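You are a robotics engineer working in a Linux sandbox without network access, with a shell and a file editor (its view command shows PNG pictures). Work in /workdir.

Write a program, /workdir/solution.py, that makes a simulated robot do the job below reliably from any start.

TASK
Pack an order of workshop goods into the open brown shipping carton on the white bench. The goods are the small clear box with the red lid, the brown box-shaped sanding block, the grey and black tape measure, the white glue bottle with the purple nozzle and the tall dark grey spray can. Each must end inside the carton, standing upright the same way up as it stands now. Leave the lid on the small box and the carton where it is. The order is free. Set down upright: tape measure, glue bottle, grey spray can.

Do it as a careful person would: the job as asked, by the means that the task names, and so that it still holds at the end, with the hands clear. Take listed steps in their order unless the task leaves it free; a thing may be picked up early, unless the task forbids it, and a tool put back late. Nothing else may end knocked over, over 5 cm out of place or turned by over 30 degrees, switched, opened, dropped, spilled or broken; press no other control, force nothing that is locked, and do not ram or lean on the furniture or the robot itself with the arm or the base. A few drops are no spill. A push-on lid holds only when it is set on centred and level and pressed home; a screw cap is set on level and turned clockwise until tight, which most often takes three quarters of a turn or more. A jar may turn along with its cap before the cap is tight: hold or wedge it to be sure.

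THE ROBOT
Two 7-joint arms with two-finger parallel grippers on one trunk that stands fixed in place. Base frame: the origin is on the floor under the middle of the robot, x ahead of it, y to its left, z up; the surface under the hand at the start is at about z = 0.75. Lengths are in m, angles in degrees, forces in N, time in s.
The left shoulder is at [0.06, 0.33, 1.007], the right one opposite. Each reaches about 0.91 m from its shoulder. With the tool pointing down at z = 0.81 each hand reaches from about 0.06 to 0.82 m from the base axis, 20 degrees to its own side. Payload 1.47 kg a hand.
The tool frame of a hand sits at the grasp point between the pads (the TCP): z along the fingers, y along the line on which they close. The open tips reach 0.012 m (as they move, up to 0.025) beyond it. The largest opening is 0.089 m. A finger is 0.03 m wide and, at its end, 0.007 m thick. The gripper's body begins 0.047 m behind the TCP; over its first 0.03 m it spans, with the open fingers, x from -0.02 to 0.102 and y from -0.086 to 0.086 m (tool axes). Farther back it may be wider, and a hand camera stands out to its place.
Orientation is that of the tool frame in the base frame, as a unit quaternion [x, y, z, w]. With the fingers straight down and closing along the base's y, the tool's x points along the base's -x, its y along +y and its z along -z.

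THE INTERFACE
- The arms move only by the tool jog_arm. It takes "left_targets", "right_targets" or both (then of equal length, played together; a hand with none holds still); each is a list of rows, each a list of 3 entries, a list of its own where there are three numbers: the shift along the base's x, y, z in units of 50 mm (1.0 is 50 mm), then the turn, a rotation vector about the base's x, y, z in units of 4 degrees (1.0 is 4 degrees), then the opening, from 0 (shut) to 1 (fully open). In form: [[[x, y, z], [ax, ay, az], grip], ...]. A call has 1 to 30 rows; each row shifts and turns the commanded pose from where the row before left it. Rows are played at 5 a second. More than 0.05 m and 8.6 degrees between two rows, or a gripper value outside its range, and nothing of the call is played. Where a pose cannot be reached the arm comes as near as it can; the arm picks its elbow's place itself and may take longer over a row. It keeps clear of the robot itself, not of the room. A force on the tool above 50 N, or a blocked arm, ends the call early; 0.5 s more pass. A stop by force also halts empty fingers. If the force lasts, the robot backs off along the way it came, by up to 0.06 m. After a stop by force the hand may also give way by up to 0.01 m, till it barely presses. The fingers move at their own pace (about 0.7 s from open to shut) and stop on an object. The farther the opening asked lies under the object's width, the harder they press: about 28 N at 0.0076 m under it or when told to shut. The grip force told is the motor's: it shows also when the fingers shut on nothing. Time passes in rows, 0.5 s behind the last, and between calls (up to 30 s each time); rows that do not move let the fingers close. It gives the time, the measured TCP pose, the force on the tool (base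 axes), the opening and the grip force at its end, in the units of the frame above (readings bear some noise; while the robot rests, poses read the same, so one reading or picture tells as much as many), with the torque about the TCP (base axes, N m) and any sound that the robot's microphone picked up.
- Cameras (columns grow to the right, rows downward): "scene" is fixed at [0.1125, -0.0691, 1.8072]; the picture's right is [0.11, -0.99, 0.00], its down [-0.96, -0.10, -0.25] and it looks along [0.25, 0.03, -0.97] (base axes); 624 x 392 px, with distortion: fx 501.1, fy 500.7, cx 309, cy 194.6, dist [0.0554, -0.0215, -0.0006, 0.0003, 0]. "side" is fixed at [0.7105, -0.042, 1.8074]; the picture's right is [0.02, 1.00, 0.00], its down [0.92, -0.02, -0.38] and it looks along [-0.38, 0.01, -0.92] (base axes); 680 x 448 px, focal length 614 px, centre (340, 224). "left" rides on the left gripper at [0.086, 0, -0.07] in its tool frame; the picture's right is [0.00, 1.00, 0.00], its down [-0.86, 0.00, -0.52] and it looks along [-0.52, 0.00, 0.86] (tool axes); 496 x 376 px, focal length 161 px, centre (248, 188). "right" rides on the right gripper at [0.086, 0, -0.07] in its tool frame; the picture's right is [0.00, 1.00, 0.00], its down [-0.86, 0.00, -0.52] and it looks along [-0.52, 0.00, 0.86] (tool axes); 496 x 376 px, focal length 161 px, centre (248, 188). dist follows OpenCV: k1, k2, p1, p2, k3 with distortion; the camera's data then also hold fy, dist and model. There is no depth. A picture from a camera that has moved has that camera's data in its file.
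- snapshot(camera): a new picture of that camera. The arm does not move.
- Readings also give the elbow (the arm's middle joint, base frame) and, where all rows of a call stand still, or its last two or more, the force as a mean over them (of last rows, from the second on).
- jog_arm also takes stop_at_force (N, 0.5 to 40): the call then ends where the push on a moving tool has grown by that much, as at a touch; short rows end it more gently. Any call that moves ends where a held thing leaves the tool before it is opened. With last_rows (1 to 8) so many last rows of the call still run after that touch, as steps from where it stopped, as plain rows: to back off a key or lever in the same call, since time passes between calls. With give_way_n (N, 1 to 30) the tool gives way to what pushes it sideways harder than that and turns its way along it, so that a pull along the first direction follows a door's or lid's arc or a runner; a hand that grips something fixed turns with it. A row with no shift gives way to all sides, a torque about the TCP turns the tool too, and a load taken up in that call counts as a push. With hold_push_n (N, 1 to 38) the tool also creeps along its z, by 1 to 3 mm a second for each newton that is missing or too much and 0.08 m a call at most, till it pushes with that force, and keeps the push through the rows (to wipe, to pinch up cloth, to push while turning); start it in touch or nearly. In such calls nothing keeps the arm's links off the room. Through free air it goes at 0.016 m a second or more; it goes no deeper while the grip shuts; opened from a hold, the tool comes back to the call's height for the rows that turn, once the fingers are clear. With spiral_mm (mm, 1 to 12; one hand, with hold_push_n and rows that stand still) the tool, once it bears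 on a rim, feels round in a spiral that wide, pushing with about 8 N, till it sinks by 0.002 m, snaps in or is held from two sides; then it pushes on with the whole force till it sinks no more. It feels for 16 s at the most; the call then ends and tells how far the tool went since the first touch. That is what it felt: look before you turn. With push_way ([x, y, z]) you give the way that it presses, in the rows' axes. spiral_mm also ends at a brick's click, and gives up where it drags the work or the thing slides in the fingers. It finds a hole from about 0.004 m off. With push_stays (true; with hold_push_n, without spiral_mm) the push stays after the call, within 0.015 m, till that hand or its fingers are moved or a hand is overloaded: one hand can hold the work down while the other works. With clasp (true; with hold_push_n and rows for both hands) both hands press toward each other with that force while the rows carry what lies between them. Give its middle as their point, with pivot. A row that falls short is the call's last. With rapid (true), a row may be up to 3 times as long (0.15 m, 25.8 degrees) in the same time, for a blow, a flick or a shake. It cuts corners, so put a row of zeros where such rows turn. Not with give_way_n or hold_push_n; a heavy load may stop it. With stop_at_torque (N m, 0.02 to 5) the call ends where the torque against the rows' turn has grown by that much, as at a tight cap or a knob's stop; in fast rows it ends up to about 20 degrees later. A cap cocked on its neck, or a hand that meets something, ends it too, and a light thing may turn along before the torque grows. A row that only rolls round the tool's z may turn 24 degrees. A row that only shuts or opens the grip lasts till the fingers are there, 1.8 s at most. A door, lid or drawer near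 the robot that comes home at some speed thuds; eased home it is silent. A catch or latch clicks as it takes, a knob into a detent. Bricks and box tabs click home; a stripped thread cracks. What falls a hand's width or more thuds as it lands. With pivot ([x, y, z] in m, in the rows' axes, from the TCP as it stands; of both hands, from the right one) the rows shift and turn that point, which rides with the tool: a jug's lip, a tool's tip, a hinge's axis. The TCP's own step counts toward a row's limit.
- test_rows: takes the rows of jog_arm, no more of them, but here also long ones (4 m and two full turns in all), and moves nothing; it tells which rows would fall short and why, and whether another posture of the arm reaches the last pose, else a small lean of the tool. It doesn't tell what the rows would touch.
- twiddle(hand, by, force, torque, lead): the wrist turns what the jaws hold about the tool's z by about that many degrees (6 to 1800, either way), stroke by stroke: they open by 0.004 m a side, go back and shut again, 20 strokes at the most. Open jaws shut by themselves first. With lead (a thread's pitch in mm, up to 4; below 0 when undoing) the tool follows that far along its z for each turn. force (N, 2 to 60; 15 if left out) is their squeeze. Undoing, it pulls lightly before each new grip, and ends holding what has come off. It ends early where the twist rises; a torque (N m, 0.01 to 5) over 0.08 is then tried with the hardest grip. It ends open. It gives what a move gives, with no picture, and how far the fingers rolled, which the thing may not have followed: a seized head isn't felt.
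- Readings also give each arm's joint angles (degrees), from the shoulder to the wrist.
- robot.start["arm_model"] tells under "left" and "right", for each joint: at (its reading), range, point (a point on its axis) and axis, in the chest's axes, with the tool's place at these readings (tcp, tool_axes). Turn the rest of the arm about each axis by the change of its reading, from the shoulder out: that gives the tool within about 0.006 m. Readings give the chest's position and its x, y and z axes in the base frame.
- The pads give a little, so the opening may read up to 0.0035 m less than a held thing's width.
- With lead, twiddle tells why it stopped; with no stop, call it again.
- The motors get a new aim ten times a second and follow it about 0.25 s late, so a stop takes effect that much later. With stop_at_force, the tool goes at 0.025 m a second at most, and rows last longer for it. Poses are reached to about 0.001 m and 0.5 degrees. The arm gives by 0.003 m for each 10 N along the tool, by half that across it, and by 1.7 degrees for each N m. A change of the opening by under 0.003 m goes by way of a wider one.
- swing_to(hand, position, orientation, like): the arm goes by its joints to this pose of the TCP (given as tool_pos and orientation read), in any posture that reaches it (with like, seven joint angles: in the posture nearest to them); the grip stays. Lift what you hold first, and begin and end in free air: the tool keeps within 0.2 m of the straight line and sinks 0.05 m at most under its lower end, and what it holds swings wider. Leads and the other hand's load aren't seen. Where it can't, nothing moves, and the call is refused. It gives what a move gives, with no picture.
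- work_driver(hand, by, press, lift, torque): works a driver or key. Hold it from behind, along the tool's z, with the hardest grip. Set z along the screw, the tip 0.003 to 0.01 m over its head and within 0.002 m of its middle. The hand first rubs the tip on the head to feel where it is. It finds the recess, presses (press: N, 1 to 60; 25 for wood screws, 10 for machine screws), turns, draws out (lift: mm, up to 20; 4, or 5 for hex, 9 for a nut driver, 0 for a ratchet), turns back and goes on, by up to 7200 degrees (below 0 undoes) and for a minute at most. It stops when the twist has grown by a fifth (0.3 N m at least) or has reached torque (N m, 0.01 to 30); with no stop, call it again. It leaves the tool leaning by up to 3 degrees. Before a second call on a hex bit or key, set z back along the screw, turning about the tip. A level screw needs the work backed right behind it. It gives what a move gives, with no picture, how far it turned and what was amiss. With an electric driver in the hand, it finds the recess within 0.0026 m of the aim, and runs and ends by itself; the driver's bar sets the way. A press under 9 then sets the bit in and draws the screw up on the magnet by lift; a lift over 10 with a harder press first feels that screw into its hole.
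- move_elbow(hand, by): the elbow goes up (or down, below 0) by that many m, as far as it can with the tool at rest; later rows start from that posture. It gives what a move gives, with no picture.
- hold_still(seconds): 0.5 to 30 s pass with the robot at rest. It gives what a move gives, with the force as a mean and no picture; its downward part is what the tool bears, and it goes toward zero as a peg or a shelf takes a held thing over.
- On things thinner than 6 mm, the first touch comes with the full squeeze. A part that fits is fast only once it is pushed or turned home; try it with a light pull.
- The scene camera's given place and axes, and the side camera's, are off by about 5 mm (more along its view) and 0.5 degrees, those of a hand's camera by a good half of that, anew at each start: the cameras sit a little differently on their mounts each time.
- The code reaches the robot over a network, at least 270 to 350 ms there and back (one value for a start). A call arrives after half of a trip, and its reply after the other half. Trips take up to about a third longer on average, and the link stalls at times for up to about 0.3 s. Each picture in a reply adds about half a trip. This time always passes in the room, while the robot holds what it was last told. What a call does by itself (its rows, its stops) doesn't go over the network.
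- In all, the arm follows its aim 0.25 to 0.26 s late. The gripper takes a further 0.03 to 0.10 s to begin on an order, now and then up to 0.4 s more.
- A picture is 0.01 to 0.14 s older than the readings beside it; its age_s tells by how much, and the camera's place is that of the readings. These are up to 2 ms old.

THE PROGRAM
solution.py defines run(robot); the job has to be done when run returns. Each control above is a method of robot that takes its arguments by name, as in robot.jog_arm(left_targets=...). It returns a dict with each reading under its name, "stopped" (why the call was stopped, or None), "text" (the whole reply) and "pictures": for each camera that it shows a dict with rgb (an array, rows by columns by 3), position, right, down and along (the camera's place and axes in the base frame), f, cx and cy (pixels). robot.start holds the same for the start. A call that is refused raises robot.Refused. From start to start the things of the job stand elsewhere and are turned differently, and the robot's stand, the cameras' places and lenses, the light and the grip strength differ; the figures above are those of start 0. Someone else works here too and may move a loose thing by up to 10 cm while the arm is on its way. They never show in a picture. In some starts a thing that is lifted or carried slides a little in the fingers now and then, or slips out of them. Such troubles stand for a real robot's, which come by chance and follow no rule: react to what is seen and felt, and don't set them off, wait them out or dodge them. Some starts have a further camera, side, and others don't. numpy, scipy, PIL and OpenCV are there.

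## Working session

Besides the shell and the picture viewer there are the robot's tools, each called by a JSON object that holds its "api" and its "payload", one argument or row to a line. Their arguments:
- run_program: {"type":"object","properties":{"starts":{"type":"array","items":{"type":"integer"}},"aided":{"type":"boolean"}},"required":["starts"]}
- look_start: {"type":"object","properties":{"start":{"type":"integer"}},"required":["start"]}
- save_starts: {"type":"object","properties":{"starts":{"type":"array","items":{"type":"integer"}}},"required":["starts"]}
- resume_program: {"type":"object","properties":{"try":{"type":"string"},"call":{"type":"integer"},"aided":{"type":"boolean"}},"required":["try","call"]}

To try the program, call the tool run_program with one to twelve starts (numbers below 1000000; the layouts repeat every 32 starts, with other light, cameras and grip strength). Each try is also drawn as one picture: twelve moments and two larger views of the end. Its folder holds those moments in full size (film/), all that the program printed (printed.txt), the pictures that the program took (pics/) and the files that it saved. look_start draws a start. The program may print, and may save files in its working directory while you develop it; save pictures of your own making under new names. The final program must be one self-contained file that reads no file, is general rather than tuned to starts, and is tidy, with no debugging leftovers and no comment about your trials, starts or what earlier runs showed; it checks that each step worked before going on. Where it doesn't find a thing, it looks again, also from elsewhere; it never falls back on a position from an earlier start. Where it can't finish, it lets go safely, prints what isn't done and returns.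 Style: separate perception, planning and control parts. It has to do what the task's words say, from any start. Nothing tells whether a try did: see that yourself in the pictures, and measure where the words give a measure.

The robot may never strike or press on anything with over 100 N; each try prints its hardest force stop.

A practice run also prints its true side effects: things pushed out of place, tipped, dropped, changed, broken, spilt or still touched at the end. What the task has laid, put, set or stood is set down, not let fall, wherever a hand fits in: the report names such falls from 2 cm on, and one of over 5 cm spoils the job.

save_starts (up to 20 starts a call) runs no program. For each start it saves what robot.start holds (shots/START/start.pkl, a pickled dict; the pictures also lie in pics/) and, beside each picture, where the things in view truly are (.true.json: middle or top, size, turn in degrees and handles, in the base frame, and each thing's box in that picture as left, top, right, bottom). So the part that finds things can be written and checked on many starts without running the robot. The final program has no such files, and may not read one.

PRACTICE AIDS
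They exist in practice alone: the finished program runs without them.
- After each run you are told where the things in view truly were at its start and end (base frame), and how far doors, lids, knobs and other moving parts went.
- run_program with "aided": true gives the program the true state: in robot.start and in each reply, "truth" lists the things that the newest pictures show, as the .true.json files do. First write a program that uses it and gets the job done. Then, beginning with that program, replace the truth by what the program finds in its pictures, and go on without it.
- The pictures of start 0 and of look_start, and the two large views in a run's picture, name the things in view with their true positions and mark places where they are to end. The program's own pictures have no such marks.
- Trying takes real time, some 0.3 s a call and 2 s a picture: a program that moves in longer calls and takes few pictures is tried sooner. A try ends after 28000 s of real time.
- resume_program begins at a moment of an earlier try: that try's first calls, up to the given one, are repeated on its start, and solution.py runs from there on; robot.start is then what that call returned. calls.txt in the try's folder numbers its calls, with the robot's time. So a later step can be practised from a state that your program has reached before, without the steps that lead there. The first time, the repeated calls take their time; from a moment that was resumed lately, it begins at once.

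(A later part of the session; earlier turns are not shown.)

```bash
cd /workdir && cat src/10_model.py src/20_perception.py
```

```text
"""Pack five workshop goods upright into the open carton.

Parts: models (things and robot), perception (shapes fitted to pictures), planning (grips, places
and paths with clearance), control (guarded motions) and the job that ties them together.
Lengths are in m and angles in radians, all in the robot's base frame.
"""
from contextlib import suppress
from dataclasses import dataclass, replace
from itertools import product

import cv2
import numpy as np
from scipy.spatial.transform import Rotation

# ======================================================================================
# Models
# ======================================================================================

BENCH_Z = 0.75
HANDS = ("left", "right")
MAX_OPENING = 0.089
UP = np.array([0.0, 0.0, 1.0])


def rot_z(angle):
    c, s = np.cos(angle), np.sin(angle)
    o = np.zeros_like(c)
    return np.stack([np.stack([c, -s, o], -1), np.stack([s, c, o], -1), np.stack([o, o, o + 1], -1)], -2)


def rot_y(angle):
    c, s = np.cos(angle), np.sin(angle)
    o = np.zeros_like(c)
    return np.stack([np.stack([c, o, s], -1), np.stack([o, o + 1, o], -1), np.stack([-s, o, c], -1)], -2)


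def unit(v):
    return v / np.maximum(np.linalg.norm(v, axis=-1, keepdims=True), 1e-9)


def dot(a, b):
    return (a * b).sum(-1)


def wrap(angle, period=2 * np.pi):
    return (angle + period / 2) % period - period / 2


def ring(half_x, half_y, radius, z, per_corner=4):
    """Points round a level rectangle with rounded corners."""
    points = []
    for k, (sx, sy) in enumerate([(1, 1), (-1, 1), (-1, -1), (1, -1)]):
        for a in np.linspace(k * np.pi / 2, (k + 1) * np.pi / 2, per_corner):
            points.append([sx * (half_x - radius) + radius * np.cos(a),
                           sy * (half_y - radius) + radius * np.sin(a), z])
    return np.array(points)


@dataclass(frozen=True)
class Prism:
    """An upright prism with rounded edges in a thing's own frame (origin: the middle of its foot)."""
    half_x: float
    half_y: float
    radius: float
    bottom: float
    top: float

    def side_distance(self, p):
        qx = np.abs(p[..., 0]) - (self.half_x - self.radius)
        qy = np.abs(p[..., 1]) - (self.half_y - self.radius)
        return np.hypot(np.maximum(qx, 0), np.maximum(qy, 0)) + np.minimum(np.maximum(qx, qy), 0) - self.radius

    def capped(self, side, p):
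        cap = np.maximum(p[..., 2] - self.top, self.bottom - p[..., 2])
        return np.hypot(np.maximum(side, 0), np.maximum(cap, 0)) + np.minimum(np.maximum(side, cap), 0)

    def distance(self, p):
        return self.capped(self.side_distance(p), p)

    def balls(self, size=0.008):
        """Balls (x, y, z, radius) that line the prism's sides and, if it is broad, the middle of its foot."""
        size = min(size, self.half_y, (self.top - self.bottom) / 2)
        levels = np.linspace(self.bottom + size, self.top - size, int((self.top - self.bottom) / 0.05) + 2)
        outline = ring(self.half_x - size, self.half_y - size, max(self.radius - size, 0), 0, 3)
        outline = np.unique(np.vstack([outline, (outline + np.roll(outline, 1, 0))[::3] / 2]).round(4), axis=0)
        keel = [[x, 0, levels[0], size] for x in np.linspace(-0.6, 0.6, 4) * self.half_x if self.half_y > 0.03]
        return np.array([[x, y, z, size] for z in levels for x, y, _ in outline] + keel)


class CartonWalls(Prism):
    """The walls round a carton's inside; the flaps hang down outside and flare."""

    def distance(self, p):
        inside = self.side_distance(p)
        flare = np.clip(0.007 + 0.17 * (self.top - p[..., 2]), 0.007, 0.027)
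        flaps = replace(self, bottom=self.top - 0.125).capped(np.maximum(-inside, inside - flare), p)
        return np.minimum(self.capped(np.maximum(-inside, inside - 0.007), p), flaps)


@dataclass(frozen=True)
class Grip:
    """How the hand holds a thing, in that thing's own frame."""
    point: tuple  # the TCP
    heading: float  # where the tool's x (the camera's side) points, seen from above
    lean: float  # how far the fingers lean from straight down toward that heading
    width: float  # what lies between the pads
    opening: float  # the opening on the way there
    push: tuple = (0.0, 0.0, 0.0)  # how far the closing fingers shift the thing
    askew: float = 0.0  # how far they turn it
    cost: float = 0.0  # how much clearance a plainer grip is worth
    steady: bool = True  # if not, the thing may sit askew between the pads, or tilt when it slides


@dataclass(frozen=True, eq=False)
class Kind:
    label: str
    solids: tuple  # what it fills
    parts: tuple = ()  # what it looks like: (colour, corners of a convex piece)
    grips: tuple = ()  # for when it stands upright
    falls: tuple = ()  # the turns (degrees about its x and y) after which it can lie
    righting: tuple = ()  # grips for when it lies
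    symmetry: float = np.pi  # the turn after which it looks the same when upright
    roll: tuple = ()  # a fall after which it looks upright from above

    @property
    def height(self):
        return max(s.top for s in self.solids)

    def balls(self):
        return np.vstack([s.balls() for s in self.solids])


def loft(*rings):
    return np.vstack([ring(*r, per_corner=6) for r in rings])


def grips(z, width, opening, headings, leans, shifts=(0,), skews=(0,), stand_off=0.0, cost=0.0, steady=True):
    """Grips from above; leaning fingers stop stand_off short of the thing's middle."""
    return tuple(Grip(tuple([shift, 0.0, z] - stand_off * np.sign(lean) * rot_z(heading)[:, 0]), heading,
                      np.radians(lean), width, opening, askew=np.radians(skew), steady=steady,
                      cost=cost + 0.00005 * abs(lean) + 0.25 * abs(shift) + 0.0004 * abs(skew) + 0.012 * (not steady))
                 for skew in skews for shift in shifts for lean in leans for heading in np.radians(headings))


def righting_grips(z, width, opening, leans, stand_off):
    """Grips from the side with fingers that close along the thing's x, stand_off short of its middle."""
    return tuple(Grip((0.0, -side * way * stand_off, z), side * np.pi / 2, way * np.radians(lean), width, opening,
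                      cost=0.0001 * abs(lean - 55)) for side in (1, -1) for way in (1, -1) for lean in leans)


# The box's lid is wider than the hand opens, so it is held by the latch tab at one of its ends:
# the closing fingers slide along the lid's corners until they lie on the tab's two edges.
TAB_GRIPS = tuple(Grip((end * 0.088, 0.0, 0.06), heading, 0.0, 0.05, MAX_OPENING, (-end * 0.005, 0.0, 0.0))
                  for end in (1, -1) for heading in (0.0, np.pi))
BOX_LID = loft((0.085, 0.049, 0.03, 0.052), (0.0845, 0.0485, 0.03, 0.067), (0.085, 0.02, 0.002, 0.045))
TAPE_CASE = np.array(
    [[0.034 * np.cos(a), y, 0.032 + 0.034 * np.sin(a)] for a in np.linspace(0, np.pi, 11) for y in (-0.013, 0.013)]
    + [[0.025 * np.cos(a), y, 0.036 + 0.025 * np.sin(a)] for a in np.arange(8) * np.pi / 4 for y in (-0.017, 0.017)]
    + [[x, y, 0.001] for x in (-0.034, 0.034) for y in (-0.014, 0.014)])
ALL_ROUND = range(0, 360, 15)
ON_ITS_SIDE = ((90, 0),)

KINDS = {
    "box": Kind("small box with the red lid", (Prism(0.085, 0.049, 0.03, 0, 0.068),),
                (("red", BOX_LID),), TAB_GRIPS),
    "block": Kind("sanding block", (Prism(0.055, 0.031, 0.003, 0, 0.03),),
                  (("cork", loft((0.0535, 0.03, 0.001, 0.002), (0.053, 0.0295, 0.001, 0.028))),),
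                  grips(0.027, 0.062, MAX_OPENING, (0, 180), (0, 15))
                  + grips(0.029, 0.062, MAX_OPENING, (0, 180), (-30, 30, 45))
                  + grips(0.027, 0.062, MAX_OPENING, (0, 180), (0, 15), skews=(-12, 12), steady=False)
                  + grips(0.027, 0.062, MAX_OPENING, (0, 180), (0, 15), (-0.025, 0.025), (0, -12, 12), steady=False)
                  + grips(0.029, 0.062, MAX_OPENING, (0, 180), (-30, 30, 45), (-0.035, 0.035), steady=False)),
    "tape": Kind("tape measure", (Prism(0.036, 0.016, 0.004, 0, 0.067),), (("black", TAPE_CASE),),
                 grips(0.048, 0.032, 0.06, (0, 180), (0, 15, 30), (0, -0.015, 0.015))
                 + grips(0.048, 0.032, 0.06, (0, 180), (0, 15, 30), (0, -0.015, 0.015), (-20, 20), steady=False)
                 + grips(0.045, 0.032, 0.06, (0, 180), (-30, 45), (0, -0.015, 0.015))
                 + grips(0.036, 0.071, MAX_OPENING, (90, 270), (0, 15, -15, 30, -30), cost=0.008),
                 ON_ITS_SIDE, righting_grips(0.036, 0.071, MAX_OPENING, (45, 55, 65), 0.012)
                 + grips(0.041, 0.032, 0.06, (0, 180), (57, 65, -50), stand_off=0.01), roll=(0, 102)),
    "glue": Kind("glue bottle", (Prism(0.033, 0.021, 0.016, 0, 0.118), Prism(0.015, 0.015, 0.015, 0.118, 0.175)),
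                 (("white", loft((0.033, 0.021, 0.018, 0), (0.033, 0.021, 0.018, 0.093), (0.011, 0.011, 0.011, 0.134))),
                  ("purple", loft((0.0145, 0.0145, 0.0145, 0.134), (0.0145, 0.0145, 0.0145, 0.149))),
                  ("purple", loft((0.007, 0.007, 0.007, 0.149), (0.004, 0.004, 0.004, 0.175)))),
                 grips(0.1, 0.042, 0.08, (0, 180), (30, 45, -35), skews=(0, -15, 15), stand_off=0.012, cost=-0.01)
                 + grips(0.15, 0.03, 0.064, ALL_ROUND, (0,)) + grips(0.154, 0.03, 0.064, ALL_ROUND, (15, 30)),
                 ON_ITS_SIDE, righting_grips(0.08, 0.065, MAX_OPENING, (60, 70, 80, 90), 0.008)),
    "can": Kind("spray can", (Prism(0.026, 0.026, 0.026, 0, 0.215),),
                (("green", loft((0.025, 0.025, 0.025, 0.001), (0.025, 0.025, 0.025, 0.172))),
                 ("green", loft((0.0215, 0.0215, 0.0215, 0.172), (0.0215, 0.0215, 0.0215, 0.213)))),
                grips(0.175, 0.052, 0.085, ALL_ROUND, (0,), cost=-0.005)
                + grips(0.175, 0.052, 0.085, ALL_ROUND, (15, 30), stand_off=0.006),
                ON_ITS_SIDE, righting_grips(0.125, 0.052, 0.085, (60, 70, 80, 90), 0.004), symmetry=0.0),
    "jug": Kind("clear jug", (Prism(0.055, 0.055, 0.055, 0, 0.07), Prism(0.062, 0.062, 0.062, 0.07, 0.146)),
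                (("clear", loft((0.051, 0.051, 0.051, 0), (0.059, 0.059, 0.059, 0.145))),)),
    "dish": Kind("white dish", (Prism(0.053, 0.053, 0.053, 0, 0.051),),
                 (("white", loft((0.04, 0.04, 0.04, 0.02))), ("white", loft((0.054, 0.054, 0.054, 0.05))))),
    "carton": Kind("carton", (CartonWalls(0.161, 0.121, 0.0, 0, 0.22),)),
}
GOODS = ("box", "block", "tape", "glue", "can")  # low things first: the hand then passes over them
VESSELS = ("jug", "dish")  # these stay on the bench and are only in the way
CARTON_FLOOR = 0.006


@dataclass(frozen=True, eq=False)
class Thing:
    """A thing at a place: the origin and the axes of its own frame."""
    name: str
    origin: np.ndarray
    axes: np.ndarray
    sag: float = 0.0  # how much lower it may come to hang, if it is in a hand

    @property
    def kind(self):
        return KINDS[self.name]

    @property
    def yaw(self):
        return np.arctan2(self.axes[1, 0], self.axes[0, 0])

    @property
    def middle(self):
        return self.to_world(UP * self.kind.height / 2)

    @property
    def upright(self):
        return self.axes[2, 2] > 0.97

    def to_world(self, points):
        return np.asarray(points) @ self.axes.T + self.origin

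    def to_own(self, points):
        return (points - self.origin) @ self.axes

    def balls(self):
        balls = self.kind.balls()
        return np.c_[self.to_world(balls[:, :3]), balls[:, 3]]

    def distance(self, points):
        own = self.to_own(points)
        return np.min([s.distance(own) for s in self.kind.solids], axis=0)


def standing(name, x, y, z, yaw):
    return Thing(name, np.array([x, y, z], float), rot_z(yaw))


def lies_in(carton, points):
    return carton.kind.solids[0].side_distance(carton.to_own(points)) < 0


# A tool pose is an array (x, y, z, heading, lean): the fingers always close on a level line.

def tool_axes(poses):
    poses = np.asarray(poses)
    return rot_z(poses[..., 3]) @ rot_y(-poses[..., 4]) @ np.diag([1.0, -1.0, -1.0])


def tool_pose(position, axes):
    heading = np.arctan2(axes[0, 1], -axes[1, 1])
    return np.r_[position, heading, np.arctan2(axes[2, 0], axes[:, 0] @ rot_z(heading)[:, 0])]


def finger_reach(opening):
    """How far the fingertips stand beyond the TCP; they swing on an arc."""
    return np.sqrt(0.055 ** 2 - (opening / 2 - 0.009) ** 2) - 0.03


def hand_balls(opening):
    """Balls (x, y, z, radius) that cover the gripper and its camera, in the tool frame."""
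    tip, half = finger_reach(opening), opening / 2
    balls = [[0.091, 0, -0.083, 0.022], [0.062, 0, -0.107, 0.01], [0, 0, -0.07, 0.027],
             [0, 0, -0.17, 0.04], [0, 0, -0.21, 0.04], [0, 0, -0.25, 0.04]]
    balls += [[-0.046 * np.cos(a), 0.046 * np.sin(a), z, 0.014]
              for a in np.radians([-60, -30, 0, 30, 60]) for z in (-0.094, -0.125, -0.16)]
    for s in (1, -1):
        knuckle = np.array([0, s * (half + 0.006), tip - 0.047, 0.013])
        joint = np.array([0, s * (0.04 + 0.38 * opening), tip - 0.076, 0.013])
        balls += [knuckle, (knuckle + joint) / 2, joint, [0, s * 0.026, -0.07, 0.027], [0, s * 0.02, -0.1, 0.033],
                  [0, s * 0.012, -0.135, 0.038], [0, s * 0.047, -0.163, 0.012]]
        for x in (-1, 1):
            balls += [[x * 0.011, s * (half + 0.004), tip - 0.004, 0.004],
                      [x * 0.009, s * (half + 0.006), tip - 0.022, 0.006], [x * 0.017, s * 0.043, -0.055, 0.009]]
    return np.array(balls)


class ArmModel:
    """Kinematics of one arm with its elbow upright over the line from shoulder to wrist."""

    def __init__(self, start, hand):
        model = start["arm_model"][hand]
        chest_axes, chest = np.array(start["chest axes"]), np.array(start["chest position"])
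        self.points = np.array(model["point"] + [model["tcp"]]) @ chest_axes + chest
        self.joint_axes = unit(np.array(model["axis"]) @ chest_axes)
        self.read_at = np.radians(model["at"])
        self.limits = np.radians(model["range"])
        self.sign = np.sign(self.joint_axes[0, 2])
        straight = self.joint_points(np.zeros(7))
        self.shoulder = straight[1]
        self.upper, self.fore, self.hand = np.diff(straight[[1, 3, 5, 7]], axis=0)[:, [0, 2]]
        self.span = np.hypot(*self.upper) + np.hypot(*self.fore)

    def joint_points(self, joints):
        """A point on each joint's axis, and the TCP."""
        points, axes = self.points.copy(), self.joint_axes.copy()
        for i, turn in enumerate(joints - self.read_at):
            rotation = Rotation.from_rotvec(axes[i] * turn)
            points[i:] = rotation.apply(points[i:] - points[i]) + points[i]
            axes[i:] = rotation.apply(axes[i:])
        return points

    def solve(self, poses):
        """For tool poses: the joint angles, the wrist's place and the forearm's direction."""
        axes = tool_axes(poses)
        x, z = axes[..., 0], axes[..., 2]
        behind = poses[..., :3] - self.hand[1] * z - self.shoulder
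        a, b = np.hypot(*self.upper), np.hypot(*self.fore)
< truncated lines 317-650 >
...ot, step, turn):
    """The middle of the peak of measure(spots) at the spot."""
    spots = spot + np.insert(grid([-2] * 3, [2] * 3, 1) * [step, step, turn], 2, 0, axis=1)
    values = measure(spots)
    return np.average(spots, axis=0, weights=np.exp((values - values.max()) / 0.015))


def settle(rest, views, spots, carton):
    """The best fit near any of the spots."""
    turns = rest.period > 0
    for slack, keep in ((0.006, 5), (0.003, 3), (0.002, 1)):
        step, turn = 0.6 * slack, 15 * slack * turns
        spots, values = climb(lambda s: rest.match(views, s, carton, slack)[0], spots, step, turn, 5)
        spots = distinct(spots, values, keep, 0.006, 0.2)
    spot = centred(lambda s: rest.match(views, s, carton, 0.0025)[0], spots[0], 0.0017, 0.035 * turns)
    return Sighting(rest.thing(spot), values.max(), rest.match(views, spot[None], carton, 0.002)[1][0])


def search(rest, views, carton, area=WORK_AREA, ruled_out=()):
    """The best fit of a thing that rests in this way anywhere in the area."""
    places = grid(*area, 0.012)
    for place in ruled_out:
        places = places[np.linalg.norm(places - place, axis=1) > 0.04]
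    spots = on_surface(places, np.arange(0, max(rest.period, 0.1), np.pi / 8), carton)
    spots = spots[np.argsort(-rest.votes(views, spots, carton))[:1200]]
    spots = distinct(spots, rest.match(views, spots, carton, 0.009)[0], 12, 0.02, 0.7)
    return settle(rest, views, spots, carton)


def rectangle(half_x, half_y, z, count=12):
    """Points along a level rectangle's sides, and the outward directions there."""
    share = (np.arange(count) + 0.5) / count * 2 - 1
    sides = [(np.c_[np.full(count, s), share], (s, 0, 0)) for s in (1, -1)]
    sides += [(np.c_[share, np.full(count, s)], (0, s, 0)) for s in (1, -1)]
    return (np.vstack([np.c_[p * [half_x, half_y], np.full(count, z)] for p, _ in sides]),
            np.repeat([n for _, n in sides], count, 0))


def carton_bulk(views, spots):
    """How much of the carton's inside looks like cardboard, less how much around it does."""
    walls = KINDS["carton"].solids[0]
    inside = np.vstack([rectangle(walls.half_x - 0.015, walls.half_y - 0.015, z, 4)[0] for z in (0.01, walls.top)])
    around = np.vstack([rectangle(walls.half_x + 0.05, walls.half_y + 0.05, z, 4)[0] for z in (0, walls.top)])
    score = 0
    for points, sign in ((on_spots(inside, spots), 1), (on_spots(around, spots), -0.5)):
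        total, weight = 0, 0
        for view in views:
            pixels = view.project(points)[0]
            seen = sample(view.clear, pixels)
            total, weight = total + (seen * sample(view.shares["brown"], pixels)).sum(1), weight + seen.sum(1)
        score = score + sign * total / (weight + 8)
    return score


def carton_rim(views, spots, slack):
    """From 0 to 1, how well the rim lies on edges with cardboard on their inner side; and its cover."""
    walls = KINDS["carton"].solids[0]
    points, outward = rectangle(walls.half_x + 0.0035, walls.half_y + 0.0035, walls.top, 16)
    inner, outer = (on_spots(points + way * (0.0035 + slack) * outward, spots) for way in (-1, 1))
    middle = on_spots(points, spots)
    total, weight = 0, 0
    for view in views:
        a, b, c = (view.project(p)[0] for p in (inner, middle, outer))
        seen = sample(view.clear, a) * sample(view.clear, c) / len(points)
        value = (view.edge(a, b) + view.edge(b, c)) / 2 * (0.3 + 0.7 * sample(view.shares["brown"], a))
        total, weight = total + (seen * value).sum(1), weight + seen.sum(1)
    return total / (weight + 0.15), weight


def settle_carton(views, spot, leeway):
    """The best fit of the carton's rim within leeway of the spot."""
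    offsets = grid([-leeway] * 3, [leeway] * 3, 0.005)
    spots = spot + np.insert(offsets * [1, 1, 5], 2, 0, axis=1)
    spots = distinct(spots, carton_rim(views, spots, 0.005)[0], 6, 0.008, 0.05)
    for slack in (0.004, 0.002):
        spots, values = climb(lambda s: carton_rim(views, s, slack)[0], spots, 0.4 * slack, 2 * slack, 6)
    best = centred(lambda s: carton_rim(views, s, 0.003)[0], spots[values.argmax()], 0.0015, 0.008)
    return Sighting(standing("carton", *best), values.max(), carton_rim(views, best[None], 0.002)[1][0])


def search_carton(views):
    """Fits of the carton's rim wherever the views show much cardboard."""
    places, yaws = grid(*WORK_AREA, 0.025), np.arange(0, np.pi, np.pi / 15)
    spots = level_spots(places, BENCH_Z, yaws)
    seeds = distinct(spots, carton_bulk(views, spots), 12, 0.07, 0.5)
    seeds = climb(lambda s: carton_bulk(views, s), seeds, 0.008, 0.05, 6)[0]
    return [settle_carton(views, seed, 0.035) for seed in seeds]


def likeliest_carton(views, sightings):
    bulks = carton_bulk(views, np.array([np.r_[s.thing.origin, s.thing.yaw] for s in sightings]))
    return sightings[np.argmax(0.3 * bulks + [s.quality for s in sightings])]


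def vessel_outline(name, views, spots, carton, slack):
    """Up to 1, how well a pale vessel's outlines show: what is clear looks darker inside, what is white lighter."""
    parts, total, weight, count = KINDS[name].parts, 0, 0, 32
    for view, (colour, corners) in product(views, parts):
        points, outward, _ = view.outline(on_spots(corners, spots), count)
        pixels, scale = view.project(points)
        gap = np.maximum(slack * scale, 1.2)[..., None] * outward
        inner, outer = pixels - gap, pixels + gap
        seen = view.sees(points, outer, carton) * sample(view.clear, inner) / (count * len(parts))
        lighter = sample(view.shades, inner)[..., 0] - sample(view.shades, outer)[..., 0]
        value = np.tanh(lighter / (0.06 if colour == "white" else -0.06))
        value *= sample(view.pale, inner) * sample(view.pale, outer)
        total, weight = total + (seen * value).sum(1), weight + seen.sum(1)
    return total / (weight + 1)


def search_vessel(name, views, things):
    """The best fit of a vessel wherever the known things leave room for it."""
    spots, carton = level_spots(grid(*WORK_AREA, 0.01), BENCH_Z, [0.0]), things["carton"]
    free = np.min([thing.distance(spots[:, :3]) for thing in things.values()], axis=0) > 0.05
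    spots = spots[free & ~lies_in(carton, spots[:, :3])]
    spots = distinct(spots, vessel_outline(name, views, spots, carton, 0.006), 8, 0.03, 1)
    for slack in (0.005, 0.003):
        spots, values = climb(lambda s: vessel_outline(name, views, s, carton, slack), spots, 0.6 * slack, 0, 5)
    return Sighting(standing(name, *spots[values.argmax()]), values.max(), len(views))


def rest_of(thing):
    rests = RESTS[thing.name] + [rest for rest in [*ROLLED.values(), *LEANING] if rest.name == thing.name]
    return max(rests, key=lambda rest: rest.axes[2] @ thing.axes[2])


def aligned(thing, earlier):
    """The thing with its own axes turned, as far as its symmetry allows, to those it had earlier."""
    rest = rest_of(thing)
    if rest is not rest_of(earlier):
        return thing
    spot, yaw = rest.spot(thing), rest.spot(earlier)[3]
    spot[3] = yaw + (wrap(spot[3] - yaw, rest.period) if rest.period else 0)
    return rest.thing(spot)


def shift_between(a, b):
    """The farthest that a thing's foot, top or side has moved from one place to the other."""
    solid = a.kind.solids[0]
    points = [[0, 0, 0], [0, 0, a.kind.height], [solid.half_x, 0, 0], [-solid.half_x, 0, 0]]
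    return np.linalg.norm(a.to_world(points) - b.to_world(points), axis=1).max()


class Scene:
    """Where the carton and the goods are, by the latest pictures."""

    def __init__(self):
        self.things = {}
        self.ruled_out = {name: [] for name in GOODS}
        self.found_before = set()
        self.recent_views = []

    @property
    def carton(self):
        return self.things["carton"]

    def packed(self, name):
        thing = self.things.get(name)
        return thing is not None and thing.upright and lies_in(self.carton, thing.origin)

    def remember(self, view):
        self.recent_views = self.recent_views[-15:] + [view]

    def find_carton(self, views):
        found = search_carton(views)
        if "carton" in self.things:
            found.append(settle_carton(views, np.r_[self.carton.origin, self.carton.yaw], 0.035))
        best = likeliest_carton(views, found)
        if best.convincing:
            self.things["carton"] = best.thing

    def find_vessels(self, views):
        for name in (name for name in VESSELS if name not in self.things):
            sighting = search_vessel(name, views, self.things)
            if sighting.convincing:
                self.things[name] = sighting.thing

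    def track_carton(self, view):
        """Notes if the carton is plainly seen off its known place."""
        spot = np.r_[self.carton.origin, self.carton.yaw]
        (quality,), (cover,) = carton_rim([view], spot[None], 0.005)
        if cover > 0.25 and quality < 0.25:
            farther = search_carton([view]) if quality < 0.14 else []
            best = likeliest_carton([view], [settle_carton([view], spot, 0.03)] + farther)
            if best.quality > max(0.3, quality + 0.15) and np.linalg.norm(best.thing.origin - spot[:3]) < 0.15:
                self.things["carton"] = best.thing

    def in_place(self, name, views):
        """How well the views show the thing just where it is thought to be."""
        rest = rest_of(self.things[name])
        quality, cover = rest.match(views, rest.spot(self.things[name])[None], self.carton, 0.003)
        return Sighting(self.things[name], quality[0], cover[0])

    def refit(self, name, views):
        """The best fit right by the thing's last place."""
        rest = rest_of(self.things[name])
        sighting = settle(rest, views, rest.spot(self.things[name])[None], self.carton)
        return replace(sighting, thing=aligned(sighting.thing, self.things[name]))

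    def nearby(self, name, views):
        """The best fit within a hand's span of the thing's last place; a tie goes to that place."""
        last, rests = self.things[name], RESTS[name]
        if rest_of(last) not in rests:
            rests = [rest_of(last)] + rests[1:]
        area = np.clip(last.middle[:2] + [[-0.13], [0.13]], *WORK_AREA)
        here = self.refit(name, views)
        best = max((search(rest, views, self.carton, area) for rest in rests), key=lambda s: s.quality)
        margin = 0.01 if rest_of(best.thing) is rest_of(last) and not last.upright else 0.08
        if best.convincing and best.quality > here.quality + margin:
            return replace(best, thing=aligned(best.thing, last))
        return here

    def has_moved(self, name, view):
        """Whether a view from the gripping pose shows the thing elsewhere than expected, or not at all."""
        if view.axes[2, 2] > -0.45:  # a nearly level view shows it against the room, which tells little
            return False
        here, best = self.in_place(name, [view]), self.refit(name, [view])
        beside = shift_between(best.thing, here.thing) > 0.011 and best.quality > here.quality + 0.15
        return beside or not here.plausible

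    def tell_roll(self, name, side_views):
        """Decides by its outline from the side whether a thing that looks upright has rolled over."""
        upright = self.refit(name, side_views)
        spot = rest_of(upright.thing).spot(upright.thing)
        rolled = [settle(ROLLED[name], side_views, spot[None] + [0, 0, 0, turn], self.carton) for turn in (0, np.pi)]
        best = max(rolled, key=lambda s: s.quality)
        if best.plausible and best.quality > upright.quality + 0.02:
            self.things[name] = best.thing

    def is_propped(self, thing):
        """Whether anything is there for the thing's upper half to lean against."""
        axis = thing.to_world(np.outer(np.linspace(0.5, 1, 6), UP * thing.kind.height))
        return any(other.distance(axis).min() < 0.04 for other in self.things.values())

    def find(self, name, views):
        """Searches the whole work area for a thing, which may lean if it was lost; forgets it if it is not seen."""
        self.things.pop(name, None)
        rests = RESTS[name] + [rest for rest in LEANING if rest.name == name and name in self.found_before]
        found = {rest: search(rest, views, self.carton, WORK_AREA, self.ruled_out[name]) for rest in rests}
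        rests = [rest for rest in rests if rest not in LEANING or self.is_propped(found[rest].thing)]
        best = found[max(rests, key=lambda rest: found[rest].quality - 0.06 * (rest in LEANING))]
        if best.quality > 0.85 * CONVINCING[name]:
            self.things[name] = best.thing
            self.found_before.add(name)

    def review(self, views):
        """Confirms each of the goods that the views cover well, and searches for the others."""
        for name in GOODS:
            if name in self.things:
                if self.in_place(name, views).cover < 1.2:
                    continue
                sighting = self.nearby(name, views)
                if sighting.convincing or (sighting.plausible and self.packed(name)):
                    self.note(sighting.thing)
                    continue
            self.find(name, views)

    def note(self, thing, tolerance=0.014):
        """Takes over a new place of a thing unless it merely confirms the known one."""
        if shift_between(thing, self.things[thing.name]) > tolerance:
            self.things[thing.name] = thing

    def rule_out(self, thing):
        self.ruled_out[thing.name].append(thing.middle[:2])

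    def watch(self, but, view):
        """Notes if any of the goods but one is plainly seen at another place than the known one."""
        for name in (name for name in GOODS if name != but and name in self.things):
            here = self.in_place(name, [view])
            if here.cover > 0.6 and not here.convincing:
                sighting = self.nearby(name, [view])
                if sighting.quality > CONVINCING[name] + 0.1 and sighting.cover > 0.6:
                    self.note(sighting.thing, 0.02)

    def open_places(self):
        """Places (x, y, z, radius) before the robot, each with how far round it there is nothing but bench top.

        The known things do not count: the bench goes on under them.
        """
        points = grid((0.21, -0.42, BENCH_Z), (0.63, 0.46, BENCH_Z), 0.01)
        bare = np.max([thing.distance(points) < 0.02 for thing in self.things.values()], axis=0)
        for view in self.recent_views:
            pixels = view.project(points)[0]
            bare |= view.sees(points, pixels, self.carton) * sample(view.pale, pixels) > 0.6
        bare = cv2.medianBlur(np.uint8(bare.reshape(len(np.unique(points[:, 1])), -1)), 3)
        radii = 0.01 * cv2.distanceTransform(np.pad(bare, 1), cv2.DIST_L2, 5)[1:-1, 1:-1]
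        places = np.dstack([points.reshape(*bare.shape, 3), radii])[::2, ::2].reshape(-1, 4)
        return places[(places[:, 3] > 0.04) & (places[:, 0] < 0.56)]
```

```bash
cd /workdir && sed -n 315,336p src/10_model.py; sed -n 1,320p src/20_perception.py
```

```text
        behind = poses[..., :3] - self.hand[1] * z - self.shoulder
        a, b = np.hypot(*self.upper), np.hypot(*self.fore)
        forearm = unit(behind * [1, 1, 0])
        for _ in range(5):
            outward = unit(forearm - dot(forearm, z)[..., None] * z)
            wrist = behind + self.hand[0] * outward
            reach = np.clip(np.linalg.norm(wrist, axis=-1), 0.1, self.span - 1e-6)
            azimuth = np.arctan2(wrist[..., 1], wrist[..., 0])
            slope = np.arctan2(np.hypot(wrist[..., 0], wrist[..., 1]), wrist[..., 2])
            pitch = slope - np.arccos((a * a + reach ** 2 - b * b) / (2 * a * reach)) - np.arctan2(*self.upper)
            fore_pitch = slope + np.arccos((b * b + reach ** 2 - a * a) / (2 * b * reach)) - np.arctan2(*self.fore)
            frame = rot_z(azimuth) @ rot_y(fore_pitch)
            forearm = frame[..., 2]
        joints = np.stack([self.sign * azimuth, pitch, 0 * pitch, fore_pitch - pitch,
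                           self.sign * np.arctan2(dot(z, frame[..., 1]), dot(z, frame[..., 0])),
                           np.arccos(np.clip(dot(z, forearm), -1, 1)),
                           self.sign * np.arctan2(dot(x, np.cross(z, outward)), dot(x, outward))], -1)
        return joints, wrist + self.shoulder, forearm

    def elbow_error(self, joints, pose):
        """How far the elbow is, at these joint angles, from where this model has it at the pose."""
        return np.linalg.norm(self.joint_points(joints)[3] - self.joint_points(self.solve(pose)[0])[3])


# ======================================================================================
# Perception
# ======================================================================================

# Colours as logarithms of their ratio to the bench top: brightness, warmth (red less blue) and
# tint (red and blue less green); first the usual values, then their spread.
PALETTE = (
    ("bench", (-0.05, 0.0, -0.006), (0.25, 0.025, 0.013)),
    ("shade", (-0.55, -0.02, 0.003), (0.25, 0.03, 0.014)),
    ("floor", (-0.8, 0.03, 0.01), (0.4, 0.035, 0.02)),
    ("fibre", (-0.6, 0.308, -0.058), (0.2, 0.025, 0.016)),
    ("brown", (-0.9, 0.11, 0.0), (0.5, 0.035, 0.018)),
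    ("cork", (-0.6, 0.215, -0.018), (0.4, 0.03, 0.016)),
    ("black", (-1.2, -0.12, 0.052), (0.45, 0.04, 0.02)),
    ("green", (-1.1, -0.135, -0.02), (0.45, 0.04, 0.02)),
    ("white", (-0.15, -0.04, 0.022), (0.3, 0.025, 0.015)),
    ("purple", (-0.8, -0.26, 0.55), (0.35, 0.07, 0.16)),
    ("red", (-0.85, 0.32, 0.45), (0.35, 0.09, 0.1)),
    ("red", (-0.2, 0.15, 0.21), (0.25, 0.06, 0.06)),  # with glare
)
DIM_PALETTE = (  # in the dim, brown light inside the carton
    ("brown", (-1.55, 0.065, 0.03), (0.35, 0.03, 0.018)),
    ("cork", (-1.05, 0.195, 0.004), (0.3, 0.028, 0.016)),
    ("black", (-1.7, -0.15, 0.072), (0.35, 0.035, 0.02)),
    ("green", (-1.45, -0.08, 0.025), (0.35, 0.035, 0.02)),
    ("white", (-0.55, -0.04, 0.062), (0.35, 0.03, 0.02)),
)
CONVINCING = {"box": 0.33, "block": 0.36, "tape": 0.45, "glue": 0.26, "can": 0.26,
              "jug": 0.32, "dish": 0.34, "carton": 0.24}
WORK_AREA = np.array([[0.17, -0.62], [0.92, 0.62]])
DIRECTIONS = np.array([[np.cos(a), np.sin(a)] for a in (np.arange(20) + 0.37) * np.pi / 10], np.float32)
NEIGHBOURS = np.array([[x, y, a] for x in (0, -1, 1) for y in (0, -1, 1) for a in (0, -1, 1)], float)


def grid(low, high, steps):
    axes = [np.arange(a, b + 1e-9, step) for a, b, step in np.broadcast(low, high, steps)]
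    return np.stack(np.meshgrid(*axes), -1).reshape(-1, len(axes))


def on_spots(points, spots):
    """The points (K, 3) set on each spot (x, y, z, yaw): an array (N, K, 3)."""
    return (points @ rot_z(-spots[:, 3]) + spots[:, None, :3]).astype(np.float32)


def sample(image, pixels):
    flat = pixels.reshape(-1, 2).astype(np.float32)
    padded = np.pad(flat, ((0, -len(flat) % 1024), (0, 0))).reshape(-1, 1024, 2)
    values = cv2.remap(image, padded, None, cv2.INTER_LINEAR)
    return values.reshape((-1,) + image.shape[2:])[:len(flat)].reshape(pixels.shape[:-1] + image.shape[2:])


def smoothed(picture):
    return cv2.GaussianBlur(picture["rgb"].astype(np.float32), (0, 0), 0.7)


def to_pixels(picture, points):
    """Pixels, and pixels to the metre there, for points in the camera's axes; those behind it land far outside."""
    scale = picture["f"] / np.maximum(points[..., 2], 0.004)
    return points[..., :2] * scale[..., None] + np.float32([picture["cx"] - 0.5, picture["cy"] - 0.5]), scale


def hand_outlines(opening, held):
    """The convex pieces of the hand and its load that its own camera sees, in the tool frame."""
    tip, half = finger_reach(opening), opening / 2
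    pieces = [[[x, y, z] for x in (-0.1, 0.04) for y in (-0.1, 0.1) for z in (-0.083, -0.076)]]
    for s in (1, -1):
        knuckle = [[x, s * (half + y), tip - 0.045] for x in (-0.017, 0.017) for y in (-0.002, 0.017)]
        pieces += [knuckle + [[x, s * (half + y), tip + 0.001] for x in (-0.016, 0.016) for y in (-0.0015, 0.009)],
                   knuckle + [[x, s * y, tip - 0.085] for x in (-0.02, 0.024) for y in (0.01, 0.06 + 0.38 * opening)]]
    if held is not None:
        pieces += [held.to_world(loft(*[(s.half_x + 0.008, s.half_y + 0.008, s.radius, z)
                                        for z in (s.bottom - 0.02, s.top + 0.005)])) for s in held.kind.solids]
    return [np.array(piece) for piece in pieces]


class HandCamera:
    """What is learnt about one hand's camera from pictures of the bench taken with open fingers."""
    PLACE = np.array([0.086, 0.0, -0.07])
    AXES = np.array([[0, 1, 0], [-0.8566, 0, -0.516], [-0.516, 0, 0.8566]]).T

    def __init__(self, pictures):
        self.bench_colour = self.measure_bench(pictures)
        self.offset = self.measure_offset(pictures)

    @staticmethod
    def measure_bench(pictures):
        """The bench top's colour: it is the larger and brighter part of the work area."""
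        points, colours = grid((0.3, -0.4, BENCH_Z), (0.8, 0.4, BENCH_Z), 0.015), []
        for picture in pictures:
            axes = np.array([picture["right"], picture["down"], picture["along"]]).T
            pixels = to_pixels(picture, (points - picture["position"]) @ axes)[0]
            above_fingers = (pixels > 0).all(1) & (pixels < [2 * picture["cx"] - 1, picture["cy"] + 20]).all(1)
            colours.append(sample(smoothed(picture), pixels[above_fingers]))
        colours = np.vstack(colours)
        colours = colours[colours[:, 2] >= np.percentile(colours[:, 2], 55)]
        unclipped = colours[colours.max(1) <= max(244, np.percentile(colours.max(1), 15))]
        return np.float32(np.median(unclipped / unclipped[:, 2:], axis=0) * np.median(colours[:, 2]))

    @classmethod
    def measure_offset(cls, pictures):
        """How far the camera sits off its stated place, in its own axes: the pads' edges show it."""
        half, tip = 0.045, 0.0115
        edges = [((-0.015, half, -0.022), (-0.015, half, 0.008), 10), ((-0.011, half, tip), (0.011, half, tip), 10),
                 ((0.014, half + 0.002, tip), (0.014, half + 0.005, tip), 5),
                 ((0.015, half + 0.0068, 0.008), (0.015, half + 0.0068, -0.003), 6)]
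        points, outward = [], []
        for s in (1, -1):
            for first, last, count in edges:
                line = (np.linspace(first, last, count) * [1, s, 1] - cls.PLACE) @ cls.AXES
                along = unit(np.diff(to_pixels(pictures[0], line)[0][[0, -1]], axis=0)[0])
                points.append(line)
                outward += [s * along[::-1] * [1, -1]] * count
        points, outward = np.vstack(points), np.array(outward)
        levels = [np.log(smoothed(picture).mean(-1) + 6) for picture in pictures]
        best = np.zeros(3)
        for leeway, step, gap in ((0.009, 0.001, 1.5), (0.001, 0.00025, 1.0)):
            offsets = best + grid([-leeway] * 3, [leeway] * 3, step)
            pixels = to_pixels(pictures[0], points - offsets[:, None])[0]
            steps = [sample(level, pixels + gap * outward) - sample(level, pixels - gap * outward) for level in levels]
            best = offsets[np.tanh(np.abs(steps) / 0.8).mean((0, 2)).argmax()]
        return best


class View:
    """A hand camera's picture as colour classes, without what the hand and its load hide."""

    def __init__(self, picture, camera, opening, held=None, carton=None):
        self.picture = picture
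        self.axes = np.array([picture["right"], picture["down"], picture["along"]], np.float32).T
        self.position = np.float32(picture["position"] + self.axes @ camera.offset)
        rgb = smoothed(picture)
        self.clear = np.pad(np.ones((rgb.shape[0] - 4, rgb.shape[1] - 4), np.float32), 2)
        for corners in hand_outlines(opening, held):
            pixels = to_pixels(picture, (corners - camera.PLACE) @ camera.AXES - camera.offset)[0]
            cv2.fillConvexPoly(self.clear, cv2.convexHull(pixels.round().astype(np.int32)), 0)
        red, green, blue = np.moveaxis(np.log((rgb + 6) / (camera.bench_colour + 6)), -1, 0)
        bright = (red + green + blue) / 3
        self.shades = np.dstack([bright, (red - blue) / 2 + 0.11 * bright, (red + blue) / 2 - green - 0.02 * bright])
        dim = np.zeros_like(self.clear)
        if carton is not None:
            walls = carton.kind.solids[0]
            rim = self.project(carton.to_world(ring(walls.half_x, walls.half_y, 0, walls.top, 1)))[0]
            cv2.fillConvexPoly(dim, cv2.convexHull(rim.round().astype(np.int32)), 1)
        odds = {name: 0 for name, _, _ in PALETTE}
        for palette, weight in ((PALETTE, 1), (DIM_PALETTE, dim)):
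            for name, usual, spread in palette:
                misfit = (((self.shades - np.float32(usual)) / np.float32(spread)) ** 2).sum(-1)
                odds[name] += weight * (1 + misfit / 5) ** -4 / np.prod(spread, dtype=np.float32)
        total = sum(odds.values()) + 0.3
        self.shares = {name: np.float32(value / total) for name, value in odds.items()}
        self.ground = sum(self.shares[name] for name in ("bench", "shade", "brown", "fibre"))
        self.pale = sum(self.shares[name] for name in ("bench", "shade", "white"))

    def project(self, points):
        return to_pixels(self.picture, (points - self.position) @ self.axes)

    def sees(self, points, pixels, carton):
        """1 where nothing known lies between the camera and the point."""
        seen = sample(self.clear, pixels)
        if carton is None:
            return seen
        walls, own = carton.kind.solids[0], carton.to_own(points)
        ray = carton.to_own(self.position) - own + 1e-9
        inside = walls.side_distance(own) < 0
        half = np.where(inside[..., None], -0.003, 0.02) + [walls.half_x, walls.half_y]
        near, far = (-half - own[..., :2]) / ray[..., :2], (half - own[..., :2]) / ray[..., :2]
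        enter, leave = np.minimum(near, far).max(-1), np.maximum(near, far).min(-1)
        rim = np.clip((walls.top - own[..., 2]) / np.maximum(ray[..., 2], 1e-6), 0, 1)
        return seen * np.where(inside, leave > rim, (enter > leave) | (leave < 0) | (enter > rim))

    def edge(self, inner, outer):
        """From 0 to 1: how much the colour changes between the two pixels."""
        step = np.linalg.norm((sample(self.shades, inner) - sample(self.shades, outer)) * [1, 2.5, 2.5], axis=-1)
        return step / (step + 0.25)

    def outline(self, corners, count):
        """Evenly spaced points (N, count, 3) round the silhouette of convex pieces (N, K, 3), their pixels,
        the outward directions there, and how far each silhouette reaches in the DIRECTIONS."""
        pixels = self.project(corners)[0]
        reach = pixels @ DIRECTIONS.T
        rows, farthest = np.arange(len(corners))[:, None], reach.argmax(1)
        hull, flat = corners[rows, farthest], pixels[rows, farthest]
        sides = np.roll(hull, -1, 1) - hull
        lengths = np.linalg.norm(sides, axis=-1)
        ends = np.cumsum(lengths, 1)
        marks = ends[:, -1:] * (np.arange(count, dtype=np.float32) + 0.5) / count
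        side = np.minimum((marks[..., None] > ends[:, None]).sum(-1), len(DIRECTIONS) - 1)
        share = 1 - (ends[rows, side] - marks) / np.maximum(lengths[rows, side], 1e-6)
        points = hull[rows, side] + share[..., None] * sides[rows, side]
        along = unit((np.roll(flat, -1, 1) - flat)[rows, side])
        return points, along[..., ::-1] * np.float32([1, -1]), reach.max(1)


class Rest:
    """One way in which a thing can rest on a level surface."""

    def __init__(self, name, turn=(0, 0)):
        kind = KINDS[name]
        self.name, self.axes = name, Rotation.from_euler("xy", turn, degrees=True).as_matrix()
        self.period = 2 * np.pi if turn[0] else kind.symmetry  # as seen from above
        self.origin = -self.axes @ UP * kind.height / 2
        self.origin[2] = -min((corners @ self.axes[2]).min() for _, corners in kind.parts) * any(turn)
        self.parts = [(colour, corners @ self.axes.T + self.origin) for colour, corners in kind.parts]

    def thing(self, spot):
        return Thing(self.name, rot_z(spot[3]) @ self.origin + spot[:3], rot_z(spot[3]) @ self.axes)

    def spot(self, thing):
        turn = thing.axes @ self.axes.T
        return np.r_[thing.origin - turn @ self.origin, np.arctan2(turn[1, 0], turn[0, 0])]

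    def votes(self, views, spots, carton):
        """A quick measure: how much more of the right colour lies at a few points in the thing than round it."""
        score = 0
        for scale, sign in ((0.65, 1.0), (1.9, -0.6)):
            total, weight = 0, 0
            for colour, corners in self.parts[:2]:
                middle, some = corners.mean(0), corners[np.linspace(0, len(corners) - 1, 7).astype(int)]
                points = on_spots(middle + scale * (some - middle), spots)
                for view in views:
                    pixels = view.project(points)[0]
                    seen = view.sees(points, pixels, carton) if scale < 1 else sample(view.clear, pixels)
                    total = total + (seen * sample(view.shares[colour], pixels)).sum(1)
                    weight = weight + seen.sum(1)
            score = score + sign * total / (weight + 3)
        return score

    def match(self, views, spots, carton, slack):
        """From 0 to 1, how well the thing's outline on each spot lies on borders of its colours, given
        an error of slack; and in how many views' worth it is seen."""
        total, weight, count = 0, 0, 40
        for view in views:
            outlines = [view.outline(on_spots(corners, spots), count) for _, corners in self.parts]
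            for i, ((colour, _), (points, outward, _)) in enumerate(zip(self.parts, outlines)):
                pixels, scale = view.project(points)
                gap = np.maximum(slack * scale, 1.2)[..., None] * outward
                inner, outer = pixels - gap, pixels + gap
                seen = view.sees(points, outer, carton) * sample(view.clear, inner)
                for j, (other, _) in enumerate(self.parts):
                    if j > i or (j < i and other == colour):
                        seen = seen * (outer @ DIRECTIONS.T > outlines[j][2][:, None]).any(-1)
                share = view.shares[colour]
                within = 0.7 * sample(share, inner) + 0.3 * sample(share, 0.7 * inner + 0.3 * pixels.mean(1)[:, None])
                value = (0.5 * (within - sample(share, outer)) + 0.25 * within * sample(view.ground, outer)
                         + 0.5 * view.edge(inner, outer) * (0.3 + 0.7 * within))
                worth = self.worth[i] / count
                total, weight = total + worth * (seen * value).sum(1), weight + worth * seen.sum(1)
        return total / (weight + 0.15), weight

    @property
    def worth(self):
        sizes = np.array([np.ptp(corners, axis=0).sum() for _, corners in self.parts]) ** 0.7
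        return sizes / sizes.sum()


RESTS = {name: [Rest(name)] + [Rest(name, turn) for turn in KINDS[name].falls] for name in GOODS}
ROLLED = {name: Rest(name, KINDS[name].roll) for name in GOODS if KINDS[name].roll}
LEANING = [Rest(name, (tilt, 0)) for name in ("glue", "can") for tilt in range(20, 80, 10)]


def climb(measure, spots, step, turn, rounds):
    """Moves each spot (x, y, z, yaw) to a near peak of measure(spots); returns the spots and the peaks."""
    moves = np.insert(NEIGHBOURS * [step, step, turn], 2, 0, axis=1)[NEIGHBOURS[:, 2] * (turn == 0) == 0]
    for _ in range(rounds):
        trials = spots[:, None] + moves
        values = measure(trials.reshape(-1, 4)).reshape(len(spots), -1)
        best = values.argmax(1)
        spots = trials[np.arange(len(spots)), best]
        if not best.any():
            break
    return spots, values.max(1)


def distinct(spots, values, count, apart, turn):
    """The best spots, of which no two are alike."""
    kept = []
    for spot in spots[np.argsort(-values)[:40 * count]]:
        if all(np.hypot(*(spot - k)[:2]) > apart or abs(wrap(spot[3] - k[3])) > turn for k in kept):
            kept.append(spot)
            if len(kept) == count:
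                break
    return np.array(kept)


@dataclass(frozen=True)
class Sighting:
    thing: Thing
    quality: float
    cover: float

    @property
    def convincing(self):
        return self.quality > CONVINCING[self.thing.name]

    @property
    def plausible(self):
        """Good enough to confirm what is expected anyway."""
        return self.quality > 0.75 * CONVINCING[self.thing.name]


def level_spots(places, height, yaws):
    """Spots (x, y, z, yaw) at all places (x, y) and yaws."""
    feet = np.c_[places, np.broadcast_to(height, len(places))]
    return np.c_[np.repeat(feet, len(yaws), 0), np.tile(yaws, len(feet))]


def on_surface(places, yaws, carton):
    """Spots on the bench or on the carton's floor."""
    return level_spots(places, BENCH_Z + CARTON_FLOOR * lies_in(carton, np.c_[places, 0 * places[:, 0]]), yaws)


def centred(measure, spot, step, turn):
    """The middle of the peak of measure(spots) at the spot."""
    spots = spot + np.insert(grid([-2] * 3, [2] * 3, 1) * [step, step, turn], 2, 0, axis=1)
    values = measure(spots)
    return np.average(spots, axis=0, weights=np.exp((values - values.max()) / 0.015))
```

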